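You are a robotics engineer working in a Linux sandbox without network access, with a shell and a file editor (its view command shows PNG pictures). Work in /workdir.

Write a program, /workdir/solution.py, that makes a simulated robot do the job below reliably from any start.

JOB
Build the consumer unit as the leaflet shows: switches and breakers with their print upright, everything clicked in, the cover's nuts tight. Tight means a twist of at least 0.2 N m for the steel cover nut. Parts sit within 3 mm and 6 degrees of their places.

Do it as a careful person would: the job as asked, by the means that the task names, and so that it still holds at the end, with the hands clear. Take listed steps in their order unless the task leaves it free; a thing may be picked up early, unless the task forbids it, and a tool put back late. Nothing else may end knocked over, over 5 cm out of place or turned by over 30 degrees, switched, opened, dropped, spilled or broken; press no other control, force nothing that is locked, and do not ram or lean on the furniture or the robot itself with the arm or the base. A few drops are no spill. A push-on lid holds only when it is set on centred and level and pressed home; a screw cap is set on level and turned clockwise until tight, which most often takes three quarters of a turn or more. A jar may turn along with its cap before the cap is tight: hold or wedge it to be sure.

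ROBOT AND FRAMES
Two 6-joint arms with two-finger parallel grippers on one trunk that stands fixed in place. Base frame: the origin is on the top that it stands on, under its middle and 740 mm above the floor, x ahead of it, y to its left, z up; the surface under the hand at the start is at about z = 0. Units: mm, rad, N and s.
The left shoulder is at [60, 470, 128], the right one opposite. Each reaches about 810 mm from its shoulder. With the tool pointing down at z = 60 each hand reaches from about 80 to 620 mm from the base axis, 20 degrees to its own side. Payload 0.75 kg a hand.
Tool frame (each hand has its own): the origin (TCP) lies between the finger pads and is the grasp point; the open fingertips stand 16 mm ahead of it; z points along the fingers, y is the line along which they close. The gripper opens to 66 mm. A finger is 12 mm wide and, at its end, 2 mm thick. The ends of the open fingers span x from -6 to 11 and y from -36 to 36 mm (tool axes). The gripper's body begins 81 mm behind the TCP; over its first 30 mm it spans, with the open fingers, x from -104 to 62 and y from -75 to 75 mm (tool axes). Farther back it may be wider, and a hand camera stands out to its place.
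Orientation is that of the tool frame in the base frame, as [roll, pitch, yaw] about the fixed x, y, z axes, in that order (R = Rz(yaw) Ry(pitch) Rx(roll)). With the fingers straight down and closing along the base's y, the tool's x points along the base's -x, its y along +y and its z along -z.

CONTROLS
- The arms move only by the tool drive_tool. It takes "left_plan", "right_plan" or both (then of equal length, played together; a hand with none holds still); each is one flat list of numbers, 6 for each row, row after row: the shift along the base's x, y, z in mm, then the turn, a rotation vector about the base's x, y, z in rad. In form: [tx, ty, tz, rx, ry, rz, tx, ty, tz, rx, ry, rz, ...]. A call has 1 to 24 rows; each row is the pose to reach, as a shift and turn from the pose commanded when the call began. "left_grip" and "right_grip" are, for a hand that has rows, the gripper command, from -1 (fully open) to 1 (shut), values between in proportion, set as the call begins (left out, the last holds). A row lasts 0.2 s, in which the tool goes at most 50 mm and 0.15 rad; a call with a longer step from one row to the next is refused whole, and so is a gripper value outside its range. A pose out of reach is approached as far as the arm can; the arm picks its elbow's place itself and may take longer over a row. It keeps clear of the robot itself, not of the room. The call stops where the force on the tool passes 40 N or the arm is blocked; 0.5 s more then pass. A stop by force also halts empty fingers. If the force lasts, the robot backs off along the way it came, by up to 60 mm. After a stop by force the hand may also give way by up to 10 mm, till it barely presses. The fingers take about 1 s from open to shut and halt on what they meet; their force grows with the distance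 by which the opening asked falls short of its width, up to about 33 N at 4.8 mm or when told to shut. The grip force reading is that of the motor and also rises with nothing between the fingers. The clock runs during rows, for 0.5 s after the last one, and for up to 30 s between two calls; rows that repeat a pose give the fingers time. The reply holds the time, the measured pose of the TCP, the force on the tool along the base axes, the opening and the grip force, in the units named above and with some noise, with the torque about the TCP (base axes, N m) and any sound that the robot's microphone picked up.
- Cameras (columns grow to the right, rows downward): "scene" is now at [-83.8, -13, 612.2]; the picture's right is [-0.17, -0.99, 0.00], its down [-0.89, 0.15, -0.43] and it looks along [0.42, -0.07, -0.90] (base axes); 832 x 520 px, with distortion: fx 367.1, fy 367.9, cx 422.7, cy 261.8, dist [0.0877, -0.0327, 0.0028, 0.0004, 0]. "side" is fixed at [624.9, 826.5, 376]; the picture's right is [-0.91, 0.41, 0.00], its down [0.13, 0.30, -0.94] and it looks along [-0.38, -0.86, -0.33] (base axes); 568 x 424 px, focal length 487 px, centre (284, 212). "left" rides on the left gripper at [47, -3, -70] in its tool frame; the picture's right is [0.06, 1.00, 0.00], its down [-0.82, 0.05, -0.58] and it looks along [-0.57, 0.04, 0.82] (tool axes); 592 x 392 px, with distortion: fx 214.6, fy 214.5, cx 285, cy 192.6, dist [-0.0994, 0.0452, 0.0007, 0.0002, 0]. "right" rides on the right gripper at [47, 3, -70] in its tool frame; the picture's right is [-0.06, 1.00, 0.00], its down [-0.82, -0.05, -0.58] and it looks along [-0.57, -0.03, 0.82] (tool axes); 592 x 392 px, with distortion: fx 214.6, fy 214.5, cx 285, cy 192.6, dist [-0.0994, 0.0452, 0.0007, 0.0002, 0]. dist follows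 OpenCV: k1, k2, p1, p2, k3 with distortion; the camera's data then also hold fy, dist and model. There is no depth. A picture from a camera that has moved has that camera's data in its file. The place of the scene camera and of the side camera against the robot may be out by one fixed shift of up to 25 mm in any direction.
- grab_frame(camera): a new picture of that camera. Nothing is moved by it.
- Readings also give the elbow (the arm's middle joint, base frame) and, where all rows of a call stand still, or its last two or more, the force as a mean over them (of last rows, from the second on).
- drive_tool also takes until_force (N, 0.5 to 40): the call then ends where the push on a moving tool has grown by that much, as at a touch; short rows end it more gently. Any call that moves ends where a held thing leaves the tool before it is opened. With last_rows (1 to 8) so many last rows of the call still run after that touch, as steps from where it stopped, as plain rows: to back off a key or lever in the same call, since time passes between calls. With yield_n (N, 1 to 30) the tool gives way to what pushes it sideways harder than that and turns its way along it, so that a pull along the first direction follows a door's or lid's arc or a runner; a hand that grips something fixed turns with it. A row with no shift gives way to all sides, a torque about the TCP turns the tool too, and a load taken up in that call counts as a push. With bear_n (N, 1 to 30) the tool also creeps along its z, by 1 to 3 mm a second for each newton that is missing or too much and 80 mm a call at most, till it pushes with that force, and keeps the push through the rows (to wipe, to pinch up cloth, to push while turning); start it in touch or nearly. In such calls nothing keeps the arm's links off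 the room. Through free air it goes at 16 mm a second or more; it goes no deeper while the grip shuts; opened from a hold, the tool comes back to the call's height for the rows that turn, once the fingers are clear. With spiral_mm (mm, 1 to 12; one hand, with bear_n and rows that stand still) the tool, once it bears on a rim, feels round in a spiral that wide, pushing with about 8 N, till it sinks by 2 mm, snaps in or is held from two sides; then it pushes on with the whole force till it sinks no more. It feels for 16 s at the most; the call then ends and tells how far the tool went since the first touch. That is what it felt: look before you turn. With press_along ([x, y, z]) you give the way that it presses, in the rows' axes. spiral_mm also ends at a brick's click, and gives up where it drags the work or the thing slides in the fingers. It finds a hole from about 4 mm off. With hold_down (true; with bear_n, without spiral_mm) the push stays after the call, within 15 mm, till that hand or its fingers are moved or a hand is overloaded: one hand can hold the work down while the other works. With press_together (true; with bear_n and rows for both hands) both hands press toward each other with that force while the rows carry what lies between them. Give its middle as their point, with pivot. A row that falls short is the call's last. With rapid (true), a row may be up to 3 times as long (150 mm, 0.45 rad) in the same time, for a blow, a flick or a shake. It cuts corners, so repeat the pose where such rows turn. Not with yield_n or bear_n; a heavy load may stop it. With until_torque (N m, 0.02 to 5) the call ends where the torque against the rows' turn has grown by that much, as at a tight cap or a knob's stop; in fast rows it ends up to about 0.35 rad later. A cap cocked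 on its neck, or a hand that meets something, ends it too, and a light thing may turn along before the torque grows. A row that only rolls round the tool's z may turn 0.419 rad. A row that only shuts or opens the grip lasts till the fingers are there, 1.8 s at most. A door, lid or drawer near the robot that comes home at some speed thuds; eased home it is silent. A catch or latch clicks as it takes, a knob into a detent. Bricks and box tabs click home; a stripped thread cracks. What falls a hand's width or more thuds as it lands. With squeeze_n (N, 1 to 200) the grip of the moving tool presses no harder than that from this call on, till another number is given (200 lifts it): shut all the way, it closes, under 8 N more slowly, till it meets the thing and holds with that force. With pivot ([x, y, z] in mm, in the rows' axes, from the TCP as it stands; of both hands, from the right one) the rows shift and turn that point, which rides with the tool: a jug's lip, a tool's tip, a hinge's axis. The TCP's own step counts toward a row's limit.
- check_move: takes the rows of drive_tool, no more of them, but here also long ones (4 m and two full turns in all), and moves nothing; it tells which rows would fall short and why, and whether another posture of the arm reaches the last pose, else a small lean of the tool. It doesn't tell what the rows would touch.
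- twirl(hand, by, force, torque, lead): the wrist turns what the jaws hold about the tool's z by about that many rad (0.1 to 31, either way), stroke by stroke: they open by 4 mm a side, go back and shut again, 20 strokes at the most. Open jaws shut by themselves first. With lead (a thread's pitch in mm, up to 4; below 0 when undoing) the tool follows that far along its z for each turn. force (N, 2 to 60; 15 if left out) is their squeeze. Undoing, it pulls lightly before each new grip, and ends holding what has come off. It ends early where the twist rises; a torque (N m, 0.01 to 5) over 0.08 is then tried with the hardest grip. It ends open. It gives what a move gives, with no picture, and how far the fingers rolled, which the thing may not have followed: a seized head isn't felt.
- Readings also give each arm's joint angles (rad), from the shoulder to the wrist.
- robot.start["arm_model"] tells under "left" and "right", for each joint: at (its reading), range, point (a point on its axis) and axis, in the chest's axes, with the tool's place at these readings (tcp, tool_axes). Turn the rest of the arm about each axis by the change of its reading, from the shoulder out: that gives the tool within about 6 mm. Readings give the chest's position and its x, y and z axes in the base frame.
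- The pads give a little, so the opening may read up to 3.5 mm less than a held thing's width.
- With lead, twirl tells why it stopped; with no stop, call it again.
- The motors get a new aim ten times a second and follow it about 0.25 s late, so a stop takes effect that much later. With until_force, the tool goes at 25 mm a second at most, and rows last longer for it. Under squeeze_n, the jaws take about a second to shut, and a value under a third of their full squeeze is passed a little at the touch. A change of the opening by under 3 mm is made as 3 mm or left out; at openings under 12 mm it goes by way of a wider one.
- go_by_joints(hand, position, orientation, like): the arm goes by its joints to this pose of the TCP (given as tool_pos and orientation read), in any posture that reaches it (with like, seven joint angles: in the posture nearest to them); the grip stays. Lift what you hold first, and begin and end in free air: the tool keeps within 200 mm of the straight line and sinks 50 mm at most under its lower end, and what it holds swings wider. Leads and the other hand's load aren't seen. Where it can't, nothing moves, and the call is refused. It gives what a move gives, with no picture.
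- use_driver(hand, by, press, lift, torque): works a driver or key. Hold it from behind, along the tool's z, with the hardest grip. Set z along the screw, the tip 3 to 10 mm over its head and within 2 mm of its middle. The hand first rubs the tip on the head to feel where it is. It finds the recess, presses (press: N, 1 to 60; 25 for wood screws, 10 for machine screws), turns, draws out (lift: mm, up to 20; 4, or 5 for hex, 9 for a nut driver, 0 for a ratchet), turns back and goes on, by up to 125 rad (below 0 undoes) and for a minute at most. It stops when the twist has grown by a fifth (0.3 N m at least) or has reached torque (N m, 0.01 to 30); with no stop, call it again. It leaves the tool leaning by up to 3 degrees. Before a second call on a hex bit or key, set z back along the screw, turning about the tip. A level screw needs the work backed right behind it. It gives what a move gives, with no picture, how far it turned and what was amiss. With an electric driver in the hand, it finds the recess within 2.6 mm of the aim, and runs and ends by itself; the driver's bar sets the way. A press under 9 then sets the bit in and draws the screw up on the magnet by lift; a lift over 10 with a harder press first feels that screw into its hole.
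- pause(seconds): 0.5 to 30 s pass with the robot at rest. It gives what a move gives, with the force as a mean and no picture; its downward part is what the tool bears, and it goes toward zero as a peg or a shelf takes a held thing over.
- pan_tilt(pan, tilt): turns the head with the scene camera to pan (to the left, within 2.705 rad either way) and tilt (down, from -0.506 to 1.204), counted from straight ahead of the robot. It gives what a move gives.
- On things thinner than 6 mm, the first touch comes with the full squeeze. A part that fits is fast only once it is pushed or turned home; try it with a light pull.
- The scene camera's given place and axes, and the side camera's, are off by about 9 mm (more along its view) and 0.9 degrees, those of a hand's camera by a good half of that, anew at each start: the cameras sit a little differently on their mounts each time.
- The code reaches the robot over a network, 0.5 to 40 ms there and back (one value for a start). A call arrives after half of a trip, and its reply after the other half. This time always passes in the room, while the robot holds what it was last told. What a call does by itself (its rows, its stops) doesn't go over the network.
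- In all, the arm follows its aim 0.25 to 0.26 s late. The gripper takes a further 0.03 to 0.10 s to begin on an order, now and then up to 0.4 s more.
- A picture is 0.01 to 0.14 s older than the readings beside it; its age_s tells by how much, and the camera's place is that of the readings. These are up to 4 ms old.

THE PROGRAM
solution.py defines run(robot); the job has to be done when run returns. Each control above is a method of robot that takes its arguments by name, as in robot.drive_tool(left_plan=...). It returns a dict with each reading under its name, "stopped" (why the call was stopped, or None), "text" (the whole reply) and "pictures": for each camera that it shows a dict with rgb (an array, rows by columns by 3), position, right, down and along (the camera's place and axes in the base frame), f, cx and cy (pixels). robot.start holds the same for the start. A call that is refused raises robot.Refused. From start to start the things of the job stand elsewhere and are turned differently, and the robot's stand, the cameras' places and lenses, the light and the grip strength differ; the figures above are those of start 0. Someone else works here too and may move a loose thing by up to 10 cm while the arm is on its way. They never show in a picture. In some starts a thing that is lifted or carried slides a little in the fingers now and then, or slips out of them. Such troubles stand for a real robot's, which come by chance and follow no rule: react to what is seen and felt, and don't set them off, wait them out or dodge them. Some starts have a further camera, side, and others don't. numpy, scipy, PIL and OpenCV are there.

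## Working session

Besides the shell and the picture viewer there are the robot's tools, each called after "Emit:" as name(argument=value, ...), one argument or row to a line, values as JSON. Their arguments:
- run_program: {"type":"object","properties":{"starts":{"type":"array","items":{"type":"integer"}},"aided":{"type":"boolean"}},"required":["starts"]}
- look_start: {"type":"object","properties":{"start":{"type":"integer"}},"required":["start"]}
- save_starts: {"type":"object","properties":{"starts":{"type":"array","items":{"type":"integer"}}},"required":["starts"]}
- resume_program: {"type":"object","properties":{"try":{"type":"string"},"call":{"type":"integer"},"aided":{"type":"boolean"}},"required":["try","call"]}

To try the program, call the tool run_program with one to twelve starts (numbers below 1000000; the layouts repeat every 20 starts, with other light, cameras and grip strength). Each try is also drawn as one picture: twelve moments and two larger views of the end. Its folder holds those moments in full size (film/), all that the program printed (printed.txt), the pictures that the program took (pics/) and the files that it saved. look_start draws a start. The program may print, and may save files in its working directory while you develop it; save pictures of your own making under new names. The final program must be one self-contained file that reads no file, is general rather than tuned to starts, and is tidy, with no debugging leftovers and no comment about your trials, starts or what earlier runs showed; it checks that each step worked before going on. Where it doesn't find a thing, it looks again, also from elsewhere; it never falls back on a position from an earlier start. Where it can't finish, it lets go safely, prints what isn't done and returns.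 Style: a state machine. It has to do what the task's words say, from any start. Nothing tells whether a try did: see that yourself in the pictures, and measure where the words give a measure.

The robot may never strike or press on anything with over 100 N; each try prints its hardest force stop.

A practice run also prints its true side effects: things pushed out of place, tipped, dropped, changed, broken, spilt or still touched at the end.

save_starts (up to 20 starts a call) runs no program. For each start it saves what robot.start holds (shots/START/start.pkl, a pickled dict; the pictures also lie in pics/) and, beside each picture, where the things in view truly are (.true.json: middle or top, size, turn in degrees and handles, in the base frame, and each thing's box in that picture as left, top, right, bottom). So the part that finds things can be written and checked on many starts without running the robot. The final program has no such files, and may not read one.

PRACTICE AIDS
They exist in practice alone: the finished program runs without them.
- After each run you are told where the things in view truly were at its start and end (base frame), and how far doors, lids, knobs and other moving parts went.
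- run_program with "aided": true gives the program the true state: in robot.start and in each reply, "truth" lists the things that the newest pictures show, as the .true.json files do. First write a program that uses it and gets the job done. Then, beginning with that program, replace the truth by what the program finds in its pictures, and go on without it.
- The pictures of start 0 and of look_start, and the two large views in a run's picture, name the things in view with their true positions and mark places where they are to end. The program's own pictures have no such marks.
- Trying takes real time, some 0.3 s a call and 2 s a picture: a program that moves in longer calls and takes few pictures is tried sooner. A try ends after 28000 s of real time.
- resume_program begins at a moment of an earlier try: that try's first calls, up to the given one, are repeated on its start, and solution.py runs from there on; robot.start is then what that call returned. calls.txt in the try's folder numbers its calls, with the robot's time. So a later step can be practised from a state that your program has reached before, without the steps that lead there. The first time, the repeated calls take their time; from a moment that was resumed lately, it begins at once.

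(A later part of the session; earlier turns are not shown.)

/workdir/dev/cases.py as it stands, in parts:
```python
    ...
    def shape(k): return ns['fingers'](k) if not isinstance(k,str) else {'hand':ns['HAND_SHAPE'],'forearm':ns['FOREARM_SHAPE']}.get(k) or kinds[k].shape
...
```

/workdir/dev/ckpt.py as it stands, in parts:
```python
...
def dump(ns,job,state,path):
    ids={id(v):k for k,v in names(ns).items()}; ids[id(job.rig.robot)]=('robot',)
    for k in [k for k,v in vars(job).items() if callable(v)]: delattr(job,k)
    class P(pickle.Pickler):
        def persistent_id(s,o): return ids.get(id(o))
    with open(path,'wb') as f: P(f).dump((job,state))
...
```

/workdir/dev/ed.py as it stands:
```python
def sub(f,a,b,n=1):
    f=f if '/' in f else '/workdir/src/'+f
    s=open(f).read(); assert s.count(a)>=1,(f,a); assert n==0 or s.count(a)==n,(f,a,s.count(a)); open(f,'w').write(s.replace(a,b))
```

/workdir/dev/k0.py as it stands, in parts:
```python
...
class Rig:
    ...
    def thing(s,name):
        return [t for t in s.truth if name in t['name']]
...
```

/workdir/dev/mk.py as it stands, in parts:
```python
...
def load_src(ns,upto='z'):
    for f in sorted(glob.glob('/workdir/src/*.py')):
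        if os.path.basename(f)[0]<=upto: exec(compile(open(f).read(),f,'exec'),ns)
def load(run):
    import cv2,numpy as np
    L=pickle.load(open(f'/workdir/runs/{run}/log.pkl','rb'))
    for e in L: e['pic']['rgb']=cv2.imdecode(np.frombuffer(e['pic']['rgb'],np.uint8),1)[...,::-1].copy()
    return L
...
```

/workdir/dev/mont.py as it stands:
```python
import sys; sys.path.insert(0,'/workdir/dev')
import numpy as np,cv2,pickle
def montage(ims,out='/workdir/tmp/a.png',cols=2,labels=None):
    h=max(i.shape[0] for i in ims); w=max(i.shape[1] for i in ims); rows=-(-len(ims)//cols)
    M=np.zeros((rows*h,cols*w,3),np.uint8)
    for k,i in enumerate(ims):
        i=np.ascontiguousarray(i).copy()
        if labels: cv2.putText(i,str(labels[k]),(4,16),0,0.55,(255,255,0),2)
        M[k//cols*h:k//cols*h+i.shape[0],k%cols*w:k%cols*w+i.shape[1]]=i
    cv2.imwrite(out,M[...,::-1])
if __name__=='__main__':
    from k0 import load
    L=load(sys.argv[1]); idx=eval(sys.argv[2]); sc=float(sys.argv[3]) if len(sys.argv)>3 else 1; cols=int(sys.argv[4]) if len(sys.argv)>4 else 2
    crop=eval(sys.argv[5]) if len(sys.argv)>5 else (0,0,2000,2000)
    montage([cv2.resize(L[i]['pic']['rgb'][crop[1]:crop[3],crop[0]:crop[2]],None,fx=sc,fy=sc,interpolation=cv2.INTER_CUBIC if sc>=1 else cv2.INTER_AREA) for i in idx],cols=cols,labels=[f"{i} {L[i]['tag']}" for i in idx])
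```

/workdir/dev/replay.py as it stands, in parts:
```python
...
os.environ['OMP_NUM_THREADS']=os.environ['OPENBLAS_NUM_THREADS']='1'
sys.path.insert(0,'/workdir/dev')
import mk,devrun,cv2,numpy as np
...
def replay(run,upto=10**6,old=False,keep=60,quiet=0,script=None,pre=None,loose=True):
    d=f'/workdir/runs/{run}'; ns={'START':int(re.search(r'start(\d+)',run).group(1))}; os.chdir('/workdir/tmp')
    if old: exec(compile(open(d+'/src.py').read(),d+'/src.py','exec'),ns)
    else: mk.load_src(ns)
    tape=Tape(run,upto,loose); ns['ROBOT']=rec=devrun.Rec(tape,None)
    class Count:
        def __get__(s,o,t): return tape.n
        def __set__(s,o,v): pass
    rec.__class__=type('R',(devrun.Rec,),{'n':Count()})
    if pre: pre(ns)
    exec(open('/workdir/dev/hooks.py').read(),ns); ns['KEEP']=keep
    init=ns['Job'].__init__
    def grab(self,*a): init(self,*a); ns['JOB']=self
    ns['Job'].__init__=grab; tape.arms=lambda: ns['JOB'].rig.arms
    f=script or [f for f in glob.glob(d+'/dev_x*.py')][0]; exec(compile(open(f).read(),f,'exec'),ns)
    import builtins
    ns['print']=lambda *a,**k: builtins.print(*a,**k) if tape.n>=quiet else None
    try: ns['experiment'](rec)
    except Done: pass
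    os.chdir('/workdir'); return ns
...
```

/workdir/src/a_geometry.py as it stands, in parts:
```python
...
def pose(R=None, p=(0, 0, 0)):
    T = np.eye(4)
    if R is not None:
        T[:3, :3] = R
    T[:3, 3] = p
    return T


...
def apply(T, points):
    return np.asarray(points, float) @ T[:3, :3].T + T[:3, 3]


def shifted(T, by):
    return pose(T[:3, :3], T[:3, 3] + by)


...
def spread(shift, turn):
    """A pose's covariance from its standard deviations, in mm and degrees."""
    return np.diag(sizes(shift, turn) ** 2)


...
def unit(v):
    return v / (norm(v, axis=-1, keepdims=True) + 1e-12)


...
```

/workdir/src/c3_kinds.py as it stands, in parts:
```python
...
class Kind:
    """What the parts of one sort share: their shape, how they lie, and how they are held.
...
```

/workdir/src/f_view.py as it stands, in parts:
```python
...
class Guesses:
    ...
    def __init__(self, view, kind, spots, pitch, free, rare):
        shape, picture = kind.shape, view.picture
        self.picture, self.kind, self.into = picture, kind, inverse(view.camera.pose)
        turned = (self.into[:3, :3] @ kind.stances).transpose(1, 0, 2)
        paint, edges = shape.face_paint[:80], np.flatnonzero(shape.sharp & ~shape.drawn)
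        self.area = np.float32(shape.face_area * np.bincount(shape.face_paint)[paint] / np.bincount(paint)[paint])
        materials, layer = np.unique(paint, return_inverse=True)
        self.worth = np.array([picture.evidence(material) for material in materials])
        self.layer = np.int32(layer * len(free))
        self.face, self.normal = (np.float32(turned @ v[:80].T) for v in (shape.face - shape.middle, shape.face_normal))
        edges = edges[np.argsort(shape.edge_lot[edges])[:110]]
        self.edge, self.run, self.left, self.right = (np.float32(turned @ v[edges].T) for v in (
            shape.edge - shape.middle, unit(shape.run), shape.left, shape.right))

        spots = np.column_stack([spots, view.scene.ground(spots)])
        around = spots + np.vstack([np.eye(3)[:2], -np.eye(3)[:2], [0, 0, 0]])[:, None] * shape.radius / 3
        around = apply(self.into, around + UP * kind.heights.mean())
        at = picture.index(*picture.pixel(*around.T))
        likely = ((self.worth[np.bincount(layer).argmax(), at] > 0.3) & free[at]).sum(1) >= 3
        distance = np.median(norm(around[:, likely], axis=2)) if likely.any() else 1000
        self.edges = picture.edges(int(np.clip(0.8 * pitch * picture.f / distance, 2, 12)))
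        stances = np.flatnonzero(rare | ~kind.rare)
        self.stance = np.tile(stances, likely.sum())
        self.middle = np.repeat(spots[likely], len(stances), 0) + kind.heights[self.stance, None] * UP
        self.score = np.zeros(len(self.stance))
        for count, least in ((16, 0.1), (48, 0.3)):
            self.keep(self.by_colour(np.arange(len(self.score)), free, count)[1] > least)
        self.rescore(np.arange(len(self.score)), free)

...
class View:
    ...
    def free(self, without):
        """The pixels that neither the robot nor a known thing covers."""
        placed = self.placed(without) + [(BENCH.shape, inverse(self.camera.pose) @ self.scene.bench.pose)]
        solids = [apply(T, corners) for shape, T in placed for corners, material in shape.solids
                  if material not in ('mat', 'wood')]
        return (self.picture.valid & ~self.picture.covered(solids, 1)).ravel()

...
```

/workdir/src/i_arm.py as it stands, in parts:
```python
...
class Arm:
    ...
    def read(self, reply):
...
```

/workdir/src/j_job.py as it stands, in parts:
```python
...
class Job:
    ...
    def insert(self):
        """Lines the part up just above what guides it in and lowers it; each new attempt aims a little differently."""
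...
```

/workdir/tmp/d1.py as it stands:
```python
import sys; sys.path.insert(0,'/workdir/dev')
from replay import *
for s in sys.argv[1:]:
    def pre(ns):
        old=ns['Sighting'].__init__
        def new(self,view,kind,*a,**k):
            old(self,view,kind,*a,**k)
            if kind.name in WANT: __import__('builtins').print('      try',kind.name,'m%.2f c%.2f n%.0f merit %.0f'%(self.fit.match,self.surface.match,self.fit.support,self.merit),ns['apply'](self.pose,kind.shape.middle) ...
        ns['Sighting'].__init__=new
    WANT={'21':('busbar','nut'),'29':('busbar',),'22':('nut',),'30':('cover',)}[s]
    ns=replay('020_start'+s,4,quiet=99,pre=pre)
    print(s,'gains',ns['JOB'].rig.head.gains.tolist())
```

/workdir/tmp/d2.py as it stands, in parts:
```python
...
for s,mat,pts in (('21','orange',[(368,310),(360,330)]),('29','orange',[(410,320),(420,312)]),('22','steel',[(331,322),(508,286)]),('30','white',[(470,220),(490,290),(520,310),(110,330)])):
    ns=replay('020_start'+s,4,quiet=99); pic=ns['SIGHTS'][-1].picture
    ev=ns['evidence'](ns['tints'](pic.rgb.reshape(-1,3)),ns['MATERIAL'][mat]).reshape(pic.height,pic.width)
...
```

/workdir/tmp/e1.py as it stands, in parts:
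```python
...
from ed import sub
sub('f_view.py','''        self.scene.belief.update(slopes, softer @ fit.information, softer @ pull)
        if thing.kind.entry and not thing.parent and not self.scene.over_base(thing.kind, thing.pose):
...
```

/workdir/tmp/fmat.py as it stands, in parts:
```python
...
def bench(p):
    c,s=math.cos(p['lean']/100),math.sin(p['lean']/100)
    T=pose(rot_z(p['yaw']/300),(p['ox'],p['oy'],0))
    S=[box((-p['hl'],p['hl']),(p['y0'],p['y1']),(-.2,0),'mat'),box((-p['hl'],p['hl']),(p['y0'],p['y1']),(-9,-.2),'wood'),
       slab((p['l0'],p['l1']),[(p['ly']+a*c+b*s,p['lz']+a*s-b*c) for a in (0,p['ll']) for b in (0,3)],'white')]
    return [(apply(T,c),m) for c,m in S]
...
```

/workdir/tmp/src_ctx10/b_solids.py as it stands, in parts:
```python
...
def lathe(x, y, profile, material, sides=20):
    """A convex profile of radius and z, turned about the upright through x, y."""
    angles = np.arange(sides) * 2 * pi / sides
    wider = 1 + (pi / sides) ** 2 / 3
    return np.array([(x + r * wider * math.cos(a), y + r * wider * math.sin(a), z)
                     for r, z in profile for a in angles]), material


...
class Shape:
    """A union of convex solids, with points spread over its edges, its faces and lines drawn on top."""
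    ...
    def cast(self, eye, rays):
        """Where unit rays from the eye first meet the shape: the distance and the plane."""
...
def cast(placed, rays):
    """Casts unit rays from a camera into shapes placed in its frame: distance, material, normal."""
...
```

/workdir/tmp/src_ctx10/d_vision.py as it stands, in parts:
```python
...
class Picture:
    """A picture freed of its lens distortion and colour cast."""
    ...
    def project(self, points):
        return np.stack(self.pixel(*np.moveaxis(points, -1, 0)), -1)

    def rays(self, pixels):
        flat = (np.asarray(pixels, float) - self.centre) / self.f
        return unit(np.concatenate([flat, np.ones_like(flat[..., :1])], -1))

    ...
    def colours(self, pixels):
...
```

View /workdir/tmp/a.png

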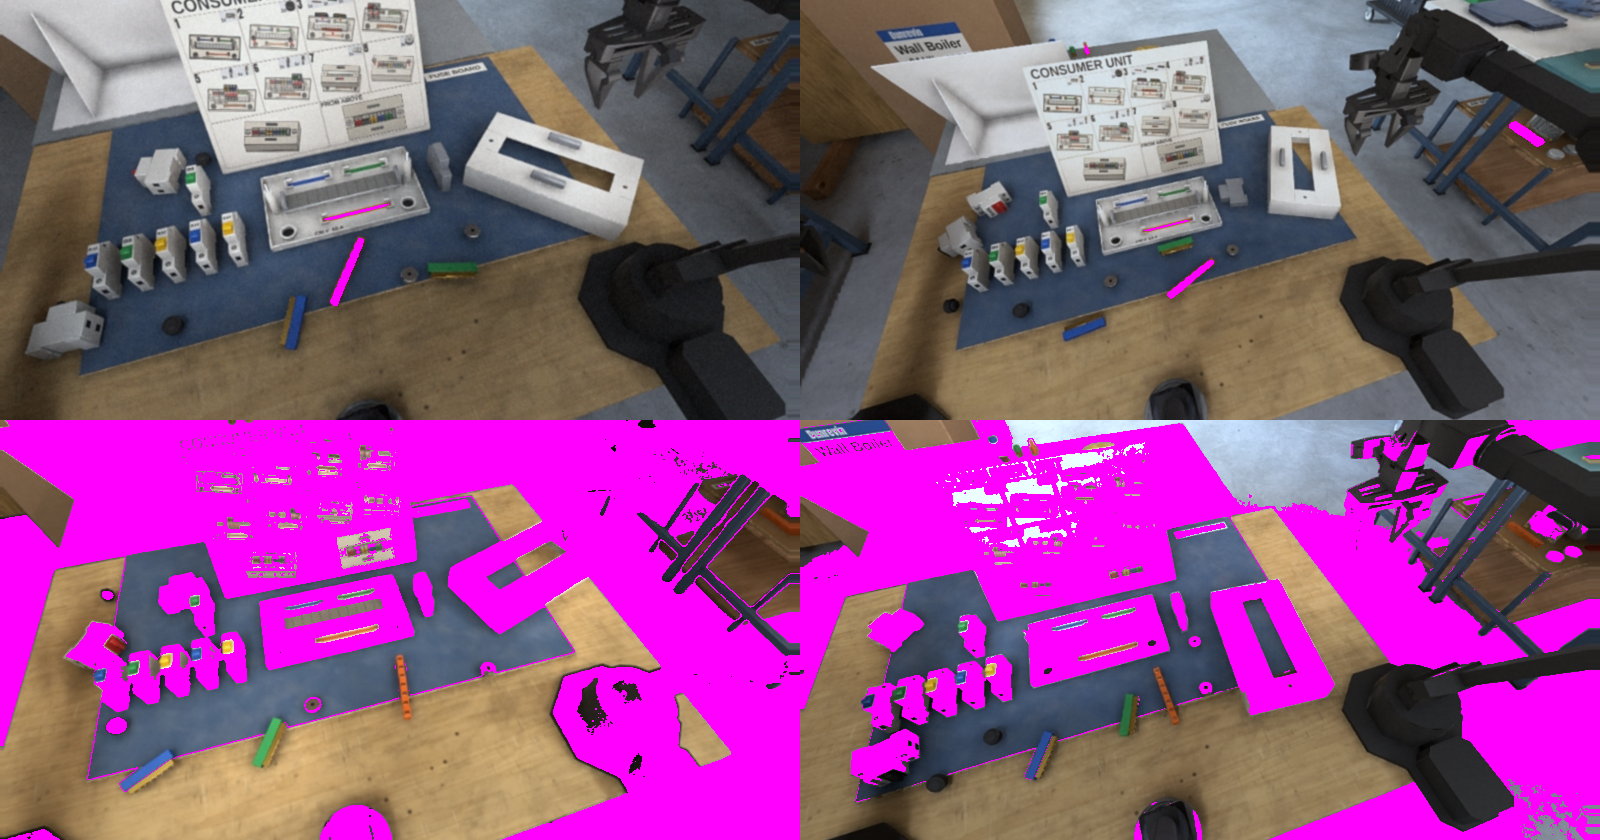

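```bash
cd /workdir; export OMP_NUM_THREADS=1 OPENBLAS_NUM_THREADS=1; sed -i "s/'30':('cover',)/'30':('main switch','trip switch','yellow breaker','blue breaker','green breaker','blanking module')/" tmp/d1.py; timeout 300 python3 tmp/d1.py 30 | awk '{print $2,$3,$4,$5,$6,$8,$9,$10,$11,$12}' | head -50; ls dev/x_survey*.py; cat dev/x_survey_replay.py | head -30; ls runs | awk -F_ '{print $1}' | uniq -c | tr '\n' ' '
```

```text
main switch m0.57 c0.94 n42 4027 [ 317.0 -224.0 26.0]
blanking module m0.71 c0.93 n36 3630 [ 331.0 -225.0 19.0]
trip switch m0.59 c0.95 n46 4288 [ 301.0 -224.0 25.0]
main switch m0.57 c0.95 n44 4178 [ 301.0 -224.0 26.0]
trip switch m0.58 c0.91 n54 3701 [ 300.0 -221.0 26.0]
main switch m0.46 c0.91 n39 2931 [ 300.0 -221.0 25.0]
trip switch m0.55 c0.89 n48 3015 [ 319.0 -222.0 26.0]
main switch m0.52 c0.94 n44 3760 [ 335.0 -221.0 25.0]
main switch m0.46 c0.93 n39 3390 [ 297.0 -219.0 26.0]
trip switch m0.58 c0.91 n53 3693 [ 300.0 -221.0 26.0]
main switch m0.52 c0.95 n41 4072 [ 292.0 -223.0 26.0]
blanking module m0.58 c0.91 n29 3140 [ 299.0 -223.0 20.0]
trip switch m0.56 c0.95 n45 4068 [ 277.0 -222.0 26.0]
blanking module m0.72 c0.94 n46 2579 [ 293.0 -198.0 42.0]
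yellow breaker m0.60 c0.87 n59 1784 [ 301.0 -197.0 47.0]
green breaker m0.60 c0.87 n59 1793 [ 301.0 -197.0 47.0]
main switch m0.48 c0.93 n38 3531 [ 356.0 -221.0 26.0]
trip switch m0.49 c0.94 n40 3740 [ 355.0 -220.0 26.0]
main switch m0.54 c0.94 n41 4027 [ 346.0 -226.0 25.0]
blanking module m0.69 c0.93 n35 3591 [ 331.0 -225.0 19.0]
trip switch m0.55 c0.94 n42 4077 [ 346.0 -226.0 25.0]
main switch m0.47 c0.91 n39 3213 [ 334.0 -223.0 26.0]
trip switch m0.56 c0.92 n48 3725 [ 336.0 -223.0 26.0]
trip switch m0.63 c0.94 n43 4295 [ 356.0 -227.0 26.0]
yellow breaker m0.71 c0.95 n70 3947 [552.0 472.0 45.0] True
green breaker m0.71 c0.95 n68 3960 [552.0 473.0 45.0] True
blue breaker m0.67 c0.95 n64 3792 [552.0 473.0 45.0] False
yellow breaker m0.75 c0.95 n67 4125 [561.0 482.0 37.0] True
green breaker m0.74 c0.94 n78 4010 [549.0 472.0 46.0] True
blue breaker m0.73 c0.94 n76 3936 [549.0 472.0 47.0] True
blanking module m0.80 c0.89 n47 3730 [553.0 475.0 39.0] True
main switch m0.97 c0.97 n74 5236 [572.0 493.0 24.0] True
main switch m0.53 c0.92 n34 3602 [ 400.0 -229.0 27.0]
trip switch m0.54 c0.93 n36 3650 [ 399.0 -228.0 27.0]
main switch m0.54 c0.92 n41 3623 [ 405.0 -220.0 27.0]
trip switch m0.59 c0.92 n48 3889 [ 405.0 -220.0 27.0]
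trip switch m0.46 c0.89 n48 1079 [ 392.0 -211.0 47.0]
main switch m0.56 c0.89 n61 1655 [ 392.0 -211.0 47.0]
main switch m0.52 c0.92 n40 3530 [ 405.0 -224.0 26.0]
trip switch m0.42 c0.87 n39 1861 [ 415.0 -235.0 25.0]
gains [0.9260427354152512, 1.0, 1.076832691250317]      
dev/x_survey.py
dev/x_survey_replay.py
def experiment(robot):
    job=Job(robot); scene=job.scene; tape=robot._r
    job.spent['prepare']=1; job.prepare(); job.calibrate()
    while True:
        k=next((k for k in range(tape.i+1,len(tape.R)) if tape.R[k][0]=='grab_frame'),None)
        if k is None: break
        arm=job.rig.arms[tape.R[k][1]['camera']=='right']
        for j in range(tape.i+1,k):
            for a in job.rig.arms: a.read(tape.R[j][2])
        tape.n+=k-1-tape.i; tape.i=k-1
        def off(t):
            p=apply(inverse(arm.tool.pose),t.middle); return np.hypot(p[0]+(0.2 if RUN>'012' else 0)*p[2],p[1])
        thing=min(scene.loose(),key=off)
        if off(thing)>30:
            job.rig.look(arm); print('(skipped)'); continue
        job.rig.aim_at=lambda *a,**k: arm; job.thing=thing; job.steps=[(thing.kind,STEPS[0][1])]
        job.inspect()
    dump_scene(scene,'/workdir/tmp/scene%d.pkl'%START)
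      1 002       1 003       1 004       4 005       4 006       4 007       3 008       8 009       1 010       1 011      10 012       8 013       1 014       1 015       1 016       1 017      10 018       1 019      10 020 
```

```bash
cd /workdir; export OMP_NUM_THREADS=1 OPENBLAS_NUM_THREADS=1; python3 - <<'EOF'
import sys; sys.path.insert(0,'dev')
from ed import sub
sub('f_view.py',"& free[at]).sum(1) >= 3","& free[at]).any(1)")
EOF
cat > tmp/d3.py <<'EOF'
import sys; sys.path.insert(0,'/workdir/dev')
from replay import *
from mont import montage
ims=[];L=[]
for s,ns_ in (('21',(20,22,30,32,34)),('24',(24,26)),('26',(16,18,20,22)),('28',(14,))):
    ns=replay('020_start'+s,max(ns_)+1,quiet=999,old=True,keep=400,loose=False)
    for n in ns_:
        S=[x for x in ns['SIGHTS'] if x.n==n and x.kind.name=='grommet']; x=min(S,key=lambda x:np.linalg.norm(x.fit.pose[:3,3]))
        pic=x.picture; c=pic.project(ns['apply'](x.fit.pose,x.kind.shape.middle)).round().astype(int)
        im=pic.rgb[c[1]-32:c[1]+32,c[0]-36:c[0]+36]; im=(np.clip(im/140,0,1)**0.7*255).astype(np.uint8)
        ims.append(cv2.resize(im,None,fx=5,fy=5,interpolation=cv2.INTER_CUBIC)); L.append('%s #%d d%.0f'%(s,n,np.linalg.norm(x.fit.pose[:3,3])))
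montage(ims,cols=4,labels=L)
EOF
timeout 500 python3 tmp/d3.py
```

```text
(no output)
```

View /workdir/tmp/a.png

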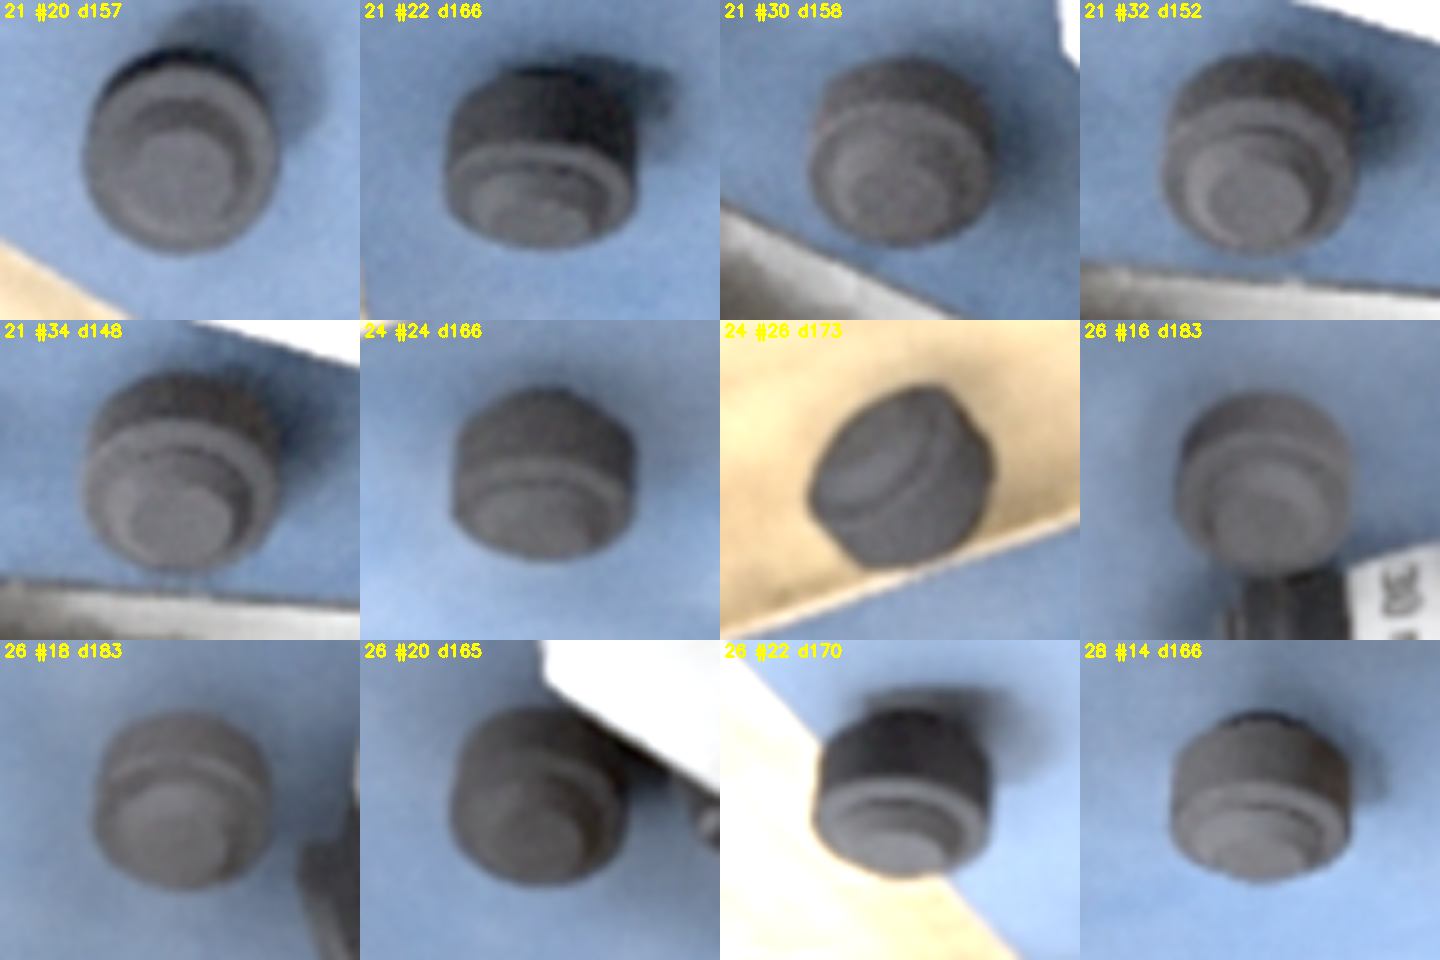

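```bash
cd /workdir; export OMP_NUM_THREADS=1 OPENBLAS_NUM_THREADS=1; cat > tmp/d4.py <<'EOF'
import sys; sys.path.insert(0,'/workdir/dev')
from replay import *
out=[]
for run in sys.argv[2:]:
    seen=set()
    def pre(ns):
        old=ns['View'].take
        def take(self,thing,fit):
            old(self,thing,fit)
            k=getattr(thing,'kind',None)
            if k is None or k.name not in('grommet','nut') or self.camera.name=='scene' or np.linalg.norm(fit.pose[:3,3])>215: return
            key=(ns['ROBOT'].n,id(thing))
            if key in seen: return
            seen.add(key); pic=self.picture; c=pic.project(ns['apply'](fit.pose,k.shape.middle)).round().astype(int); lo=np.maximum(c-80,0); hi=c+80
            tr=[t for t in ns['ROBOT'].truth or [] if 'grommet' in t['name'] and np.linalg.norm(thing.middle-t['centre'])<30]
            out.append(dict(run=run,n=key[0],kind=k.name,rgb=pic.rgb[lo[1]:hi[1],lo[0]:hi[0]].copy(),valid=pic.valid[lo[1]:hi[1],lo[0]:hi[0]].copy(),f=pic.f,centre=pic.centre-lo,
               pose=ns['inverse'](self.camera.pose)@thing.pose,eye=self.camera.pose,truth=tr[0] if tr else None,held=bool(thing.parent),match=fit.match))
        ns['View'].take=take
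    try:
        f=f'/workdir/runs/{run}/dev_hooks.py'
        import replay as R_
        ns=replay(run,quiet=10**6,old=True,keep=1,loose=False,pre=pre)
    except Exception as e: print(run,'ERR',repr(e)[:100])
    print(run,len(out),flush=True)
pickle.dump(out,open(sys.argv[1],'wb'))
EOF
(timeout 550 python3 tmp/d4.py /workdir/tmp/gromA.pkl 019_start20 020_start21 020_start22 020_start23 020_start24 020_start25 > tmp/gA.txt 2>&1 &) ; timeout 550 python3 tmp/d4.py /workdir/tmp/gromB.pkl 020_start26 020_start27 020_start28 020_start29 020_start30 | tail -3; sleep 20; tail -3 tmp/gA.txt; ls runs | grep -E "^01[2-7]" | tr '\n' ' '
```

```text
020_start28 21
020_start29 26
020_start30 32
020_start23 27
020_start24 32
020_start25 40
012_start1 012_start10 012_start12 012_start15 012_start17 012_start19 012_start2 012_start3 012_start6 012_start8 013_start0 013_start1 013_start12 013_start17 013_start19 013_start3 013_start6 013_start8 014_start3 015_start3 016_start1 017_start8 
```

```bash
cd /workdir; export OMP_NUM_THREADS=1 OPENBLAS_NUM_THREADS=1; python3 - <<'EOF'
import sys; sys.path.insert(0,'dev')
from ed import sub
sub('/workdir/dev/replay.py',"exec(open('/workdir/dev/hooks.py').read(),ns)","exec(open(d+'/dev_hooks.py' if old else '/workdir/dev/hooks.py').read(),ns)")
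EOF
(timeout 560 python3 tmp/d4.py /workdir/tmp/gromC.pkl 012_start1 012_start10 012_start12 012_start15 012_start17 012_start19 012_start2 012_start3 012_start6 012_start8  > tmp/gA.txt 2>&1 &) ; timeout 560 python3 tmp/d4.py /workdir/tmp/gromD.pkl 013_start0 013_start1 013_start12 013_start17 013_start19 013_start3 013_start6 013_start8 | tail -8;  tail -10 tmp/gA.txt
```

```text
013_start0 12
013_start1 21
013_start12 23
013_start17 31
013_start19 31
013_start3 32
013_start6 33
013_start8 33
012_start1 4
012_start10 5
012_start12 7
012_start15 10
012_start17 13
012_start19 19
```

```bash
cd /workdir; export OMP_NUM_THREADS=1 OPENBLAS_NUM_THREADS=1; sleep 45; tail -1 tmp/gA.txt; cat > tmp/gr.py <<'EOF'
import sys; sys.path.insert(0,'/workdir/dev')
import mk,pickle,numpy as np,cv2
mk.load_src(globals())
from mont import montage
D=[d for f in 'ABCD' for d in pickle.load(open(f'/workdir/tmp/grom{f}.pkl','rb'))]
def pic_of(d):
    p=Picture.__new__(Picture); p.rgb=d['rgb']; p.valid=d['valid']; p.height,p.width=p.valid.shape; p.f=d['f']; p.centre=np.float32(d['centre']); p.maps={}; return p
def crop(d,half=24,top=140,size=150):
    p=pic_of(d); k=GROMMET if d['kind']=='grommet' else NUT; m=apply(d['pose'],k.shape.middle); c=p.project(m); s=size/(2*half*p.f/m[2]*1.0)
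    im=cv2.warpAffine(p.rgb,np.array([[s,0,size/2-s*c[0]],[0,s,size/2-s*c[1]]]),(size,size),flags=cv2.INTER_CUBIC)
    return (np.clip(im/top,0,1)**0.7*255).astype(np.uint8)
if __name__=='__main__':
    G=[(i,d) for i,d in enumerate(D) if d['truth'] and (d['truth']['tilt']>5 or d['held'])]
    print(len(D),len([d for d in D if d['truth']]),len(G))
    montage([crop(d,size=190) for i,d in G],cols=8,labels=['%d t%.0f d%.0f'%(i,d['truth']['tilt'],norm(d['pose'][:3,3])) for i,d in G])
EOF
python3 tmp/gr.py
```

```text
012_start3 23Traceback (most recent call last):
  File "/workdir/tmp/gr.py", line 5, in <module>
    D=[d for f in 'ABCD' for d in pickle.load(open(f'/workdir/tmp/grom{f}.pkl','rb'))]
                                              ~~~~^^^^^^^^^^^^^^^^^^^^^^^^^^^^^^^^^^
FileNotFoundError: [Errno 2] No such file or directory: '/workdir/tmp/gromC.pkl'
```

View /workdir/tmp/a.png

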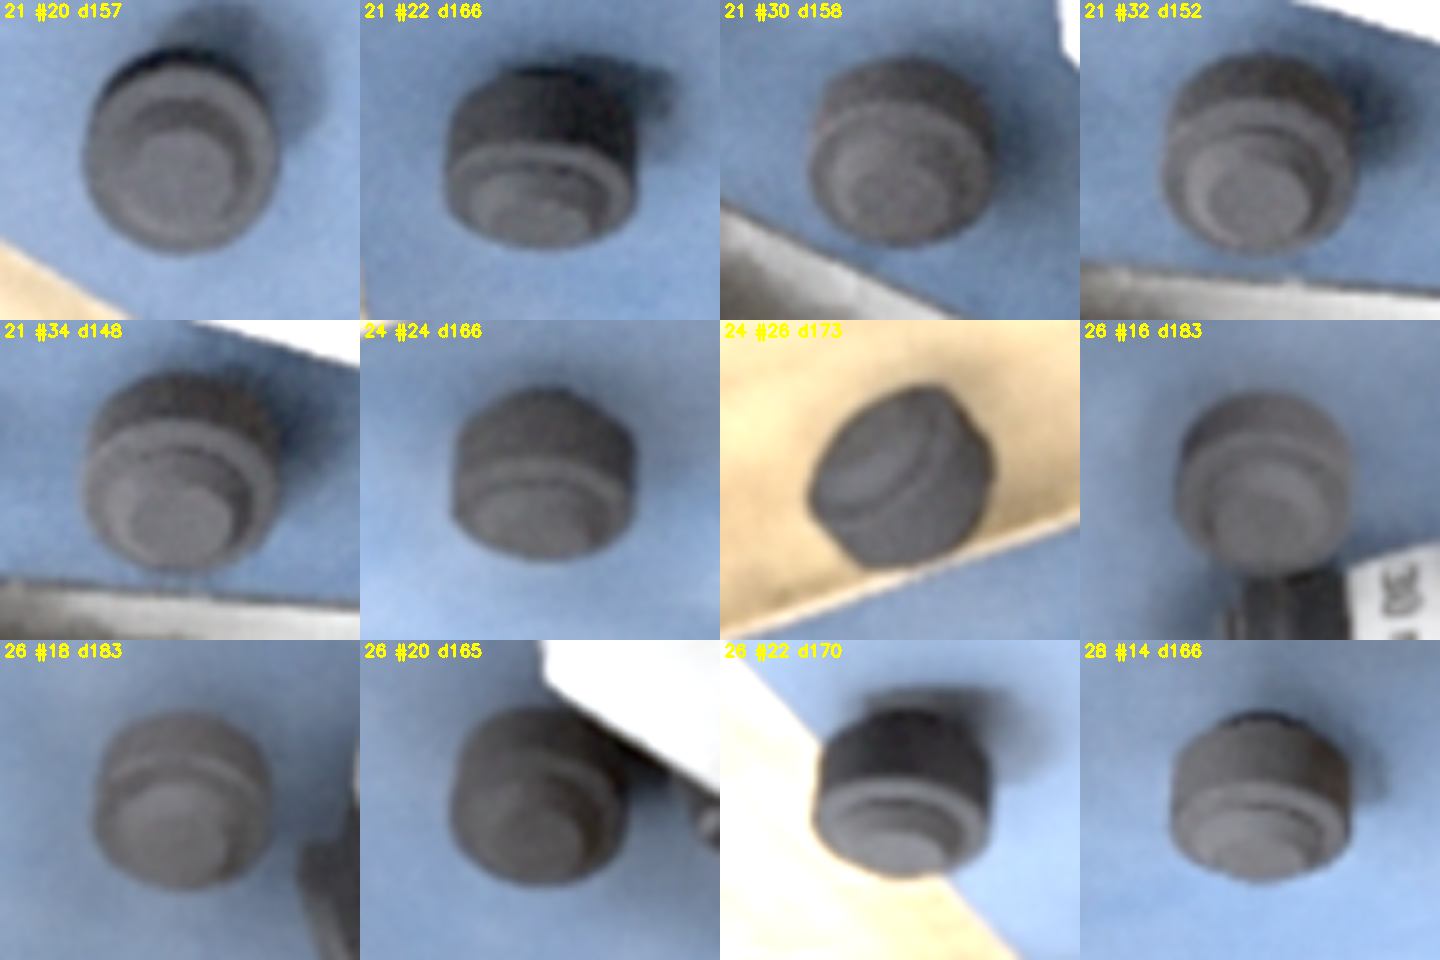

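```bash
cd /workdir; export OMP_NUM_THREADS=1 OPENBLAS_NUM_THREADS=1; for i in $(seq 40); do [ -f tmp/gromC.pkl ] && break; sleep 3; done; sleep 1; python3 tmp/gr.py
```

```text
136 88 16
```

View /workdir/tmp/a.png

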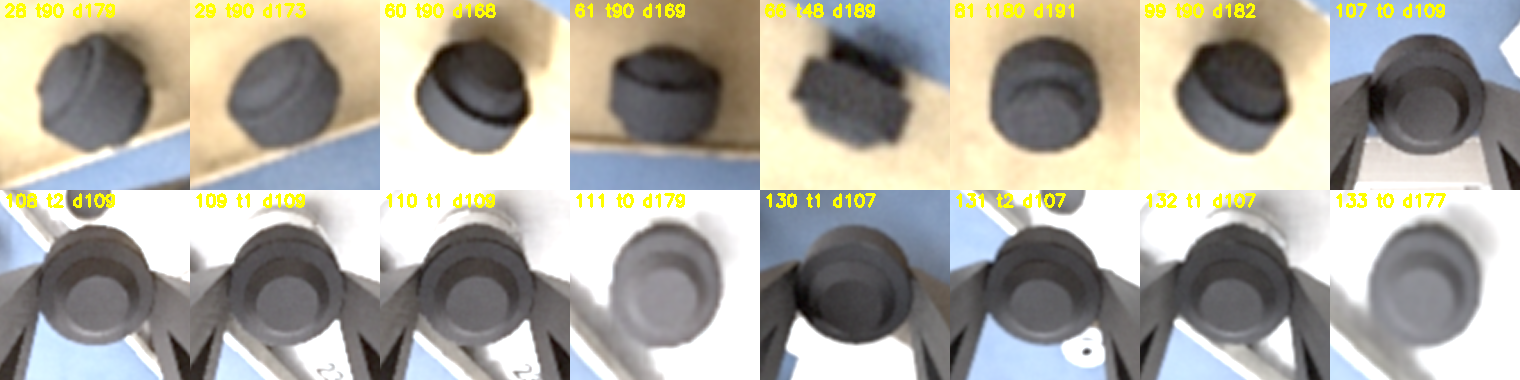

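```bash
cd /workdir; export OMP_NUM_THREADS=1 OPENBLAS_NUM_THREADS=1; cat > tmp/gr2.py <<'EOF'
from gr import *
import time
def solids(step=1.0,rtop=7.1,r=10.3,ch=1.5,rs=10,hs=6,hf=17):
    return [lathe(0,0,[(rs-ch,0),(rs,ch),(rs,hs)],'black'),lathe(0,0,[(14,hs),(14,hf)],'black',24),lathe(0,0,[(r,hf),(r,hf+step+1e-3),(rtop,21)],'black')]
def mottle(pic,shape,T,show=None):
    pts=pic.project(apply(T,shape.hull)); lo=np.maximum(pts.min(0).astype(int)-1,0); hi=np.minimum(pts.max(0).astype(int)+2,(pic.width,pic.height))
    px=np.stack(np.meshgrid(np.arange(lo[0],hi[0]),np.arange(lo[1],hi[1])),-1)
    depth,paint,n=cast([(shape,T)],pic.rays(px.reshape(-1,2)))
    H,W=px.shape[:2]; inside=np.isfinite(depth).reshape(H,W)
    F=np.column_stack([np.ones(len(n)),n,n[:,[0,0,1,0,1]]*n[:,[1,2,2,0,1]]][:NF]).reshape(H,W,-1)
    F=cv2.GaussianBlur(F.astype(np.float32),(0,0),0.9)
    m=cv2.erode((inside&pic.valid[lo[1]:hi[1],lo[0]:hi[0]]).astype(np.uint8),np.ones((5,5)),borderValue=0)>0
    y=pic.rgb[lo[1]:hi[1],lo[0]:hi[0]].mean(2)[m]; A=F[m]
    if len(y)<50: return 1
    r=y-A@np.linalg.lstsq(A,y,rcond=1e-3)[0]
    return r.std()/y.std()
def best(pic,shape,T):
    b=mottle(pic,shape,T); eye=unit(T[:3,3]); 
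    for s in (0.8,0.4):
        for ax in (X,Y):
            for sg in (1,-1):
                U=shifted(T,ax*s*sg); v=mottle(pic,shape,U)
                if v<b: b,T=v,U; break
    return b
if __name__=='__main__':
  for NF,kw in ((3,dict(step=0)),(3,dict(step=1)),(2,dict(step=1)),(3,dict(step=1,ch=0.5))):
    K=Kind('grommet',Shape(solids(**kw),0.6),[Z],flips=[X],round_=True); R=[]; t=time.time()
    for i,d in enumerate(D):
        if not d['truth'] or d['kind']!='grommet': continue
        T=d['pose']; W=d['eye']@T; tilt=d['truth']['tilt']; seen=np.degrees(np.arccos(W[2,2]))
        if tilt<5 and 30<seen<150: continue
        if tilt<5 and seen>90 or tilt>170 and seen<90: T=T@K.flips[0]
        pic=pic_of(d); out=[]
        for U in (T,T@K.flips[0]):
            f=Fit(pic,K.shape,U,spread(1.5,2 if tilt<5 or tilt>170 else 6)); out+=[mottle(pic,K.shape,f.pose),best(pic,K.shape,f.pose),f.match]
        R.append((i,tilt,norm(T[:3,3]),*out))
    R=np.array(R); up=R[:,1]<5
    print(NF,kw,'n',up.sum(),'%.1fs'%(time.time()-t))
    for name,c in (('plain',3),('best',4)):
        q=np.log(R[:,c+3]/R[:,c]); print('  ',name,'mean %.3f'%R[up,c].mean(),'pct',np.percentile(q[up],[0,3,10,50,90]).round(2),'wrong',(q[up]<0).sum(),'others',dict(zip(R[~up,0].astype(int).tolist(),q[~up].round(2).tolist())))
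    print('   match wrong',(R[up,5]<R[up,8]).sum(),(R[~up,5]-R[~up,8]).round(2))
EOF
cd tmp; timeout 550 python3 gr2.py
```

```text
3 {'step': 0} n 75 6.6s
   plain mean 0.424 pct [-0.09  0.07  0.14  0.34  0.61] wrong 1 others {28: 0.47, 29: 0.39, 60: -0.59, 61: 0.94, 66: 0.15, 81: 0.11, 99: -0.9}
   best mean 0.414 pct [-0.12  0.04  0.14  0.3   0.53] wrong 1 others {28: 0.26, 29: 0.39, 60: -0.59, 61: 1.14, 66: 0.11, 81: 0.1, 99: -0.91}
   match wrong 0 [ 0.24  0.09  0.05  0.2   0.01 -0.02 -0.01]
3 {'step': 1} n 75 7.2s
   plain mean 0.400 pct [-0.02  0.12  0.17  0.44  0.65] wrong 1 others {28: 0.58, 29: 0.54, 60: -0.22, 61: 0.84, 66: 0.13, 81: 0.06, 99: -0.52}
   best mean 0.391 pct [-0.05  0.1   0.15  0.37  0.58] wrong 1 others {28: 0.36, 29: 0.5, 60: -0.37, 61: 0.79, 66: 0.06, 81: 0.07, 99: -0.56}
   match wrong 1 [0.21 0.07 0.03 0.14 0.01 0.01 0.  ]
2 {'step': 1} n 75 6.6s
   plain mean 0.452 pct [-0.01  0.01  0.1   0.36  0.62] wrong 2 others {28: 0.6, 29: 0.55, 60: -0.25, 61: 0.83, 66: 0.03, 81: 0.07, 99: -0.41}
   best mean 0.442 pct [-0.06  0.02  0.11  0.33  0.54] wrong 2 others {28: 0.38, 29: 0.54, 60: -0.34, 61: 0.8, 66: 0.03, 81: 0.12, 99: -0.47}
   match wrong 1 [0.21 0.07 0.03 0.14 0.01 0.01 0.  ]
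3 {'step': 1, 'ch': 0.5} n 75 6.3s
   plain mean 0.398 pct [0.04 0.17 0.29 0.66 0.87] wrong 0 others {28: 0.29, 29: 0.57, 60: -0.43, 61: 0.92, 66: -0.09, 81: 0.05, 99: -0.7}
   best mean 0.390 pct [0.07 0.18 0.25 0.58 0.82] wrong 0 others {28: 0.2, 29: 0.6, 60: -0.52, 61: 0.92, 66: -0.01, 81: 0.05, 99: -0.7}
   match wrong 4 [0.26 0.13 0.05 0.17 0.   0.05 0.05]
```

```bash
cd /workdir; export OMP_NUM_THREADS=1 OPENBLAS_NUM_THREADS=1; cat > tmp/gr3.py <<'EOF'
import gr2; from gr2 import *
gr2.NF=3
def ev(idx,flip=(),**kw):
    K=Kind('grommet',Shape(solids(**kw),0.6),[Z],flips=[X],round_=True); o=[]
    for i in idx:
        d=D[i]; T=d['pose']; W=d['eye']@T; tilt=d['truth']['tilt']; seen=np.degrees(np.arccos(W[2,2]))
        if tilt<5 and seen>90 or tilt>170 and seen<90 or i in (60,99): T=T@K.flips[0]
        pic=pic_of(d); f=Fit(pic,K.shape,T,spread(1.5,2 if tilt<5 or tilt>170 else 6)); o.append((best(pic,K.shape,f.pose),f.match))
    return np.mean(o,0).round(3)
up=[i for i,d in enumerate(D) if d['truth'] and d['kind']=='grommet' and d['truth']['tilt']<5 and abs((d['eye']@d['pose'])[2,2])>0.9][::2]
for kw in (dict(step=0),dict(step=0.6),dict(step=1),dict(step=1.5),dict(step=0.6,r=10.8),dict(step=0,r=11),dict(step=1,r=10),dict(step=0.6,rtop=6.6),dict(step=0.6,rtop=7.6)):
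    print(kw,ev(up,**kw))
for kw in (dict(ch=0.1),dict(ch=0.7),dict(ch=1.5),dict(ch=2.2),dict(ch=0.7,rs=9.3),dict(ch=1.5,rs=9.3),dict(ch=1.5,rs=10.5),dict(ch=1,hs=5),dict(ch=1,hs=7)):
    print(kw,ev([81],step=.6,**kw),ev([66],step=.6,**kw))
EOF
cd tmp; timeout 550 python3 gr3.py; cd ..; cat > tmp/d5.py <<'EOF'
import sys; sys.path.insert(0,'/workdir/dev')
from replay import *
from mont import montage
ims=[]
for run in ('019_start20','020_start21','020_start23','020_start24','020_start27','020_start28','020_start29','020_start30'):
    ns=replay(run,4,quiet=99); J=ns['JOB']; pic=ns['SIGHTS'][-1].picture; T=ns['inverse'](J.rig.head.pose)@J.scene.bench.pose
    xs,ys=np.meshgrid(np.arange(180,450,0.7),np.arange(345,240,-0.7)); P=ns['apply'](T,np.stack([xs,ys,0*xs],-1))
    ims.append(np.clip(pic.colours(pic.project(P)),0,255).astype(np.uint8))
montage(ims,cols=4)
EOF
timeout 300 python3 tmp/d5.py
```

```text
{'step': 0} [0.416 0.858]
{'step': 0.6} [0.401 0.857]
{'step': 1} [0.396 0.855]
{'step': 1.5} [0.391 0.857]
{'step': 0.6, 'r': 10.8} [0.384 0.842]
{'step': 0, 'r': 11} [0.393 0.834]
{'step': 1, 'r': 10} [0.411 0.861]
{'step': 0.6, 'rtop': 6.6} [0.414 0.849]
{'step': 0.6, 'rtop': 7.6} [0.41  0.852]
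{'ch': 0.1} [0.506 0.94 ] [0.599 0.68 ]
{'ch': 0.7} [0.488 0.925] [0.592 0.739]
{'ch': 1.5} [0.475 0.878] [0.597 0.68 ]
{'ch': 2.2} [0.495 0.881] [0.579 0.683]
{'ch': 0.7, 'rs': 9.3} [0.55  0.903] [0.614 0.639]
{'ch': 1.5, 'rs': 9.3} [0.557 0.899] [0.652 0.685]
{'ch': 1.5, 'rs': 10.5} [0.438 0.888] [0.585 0.626]
{'ch': 1, 'hs': 5} [0.474 0.917] [0.567 0.806]
{'ch': 1, 'hs': 7} [0.476 0.91 ] [0.556 0.711]
```

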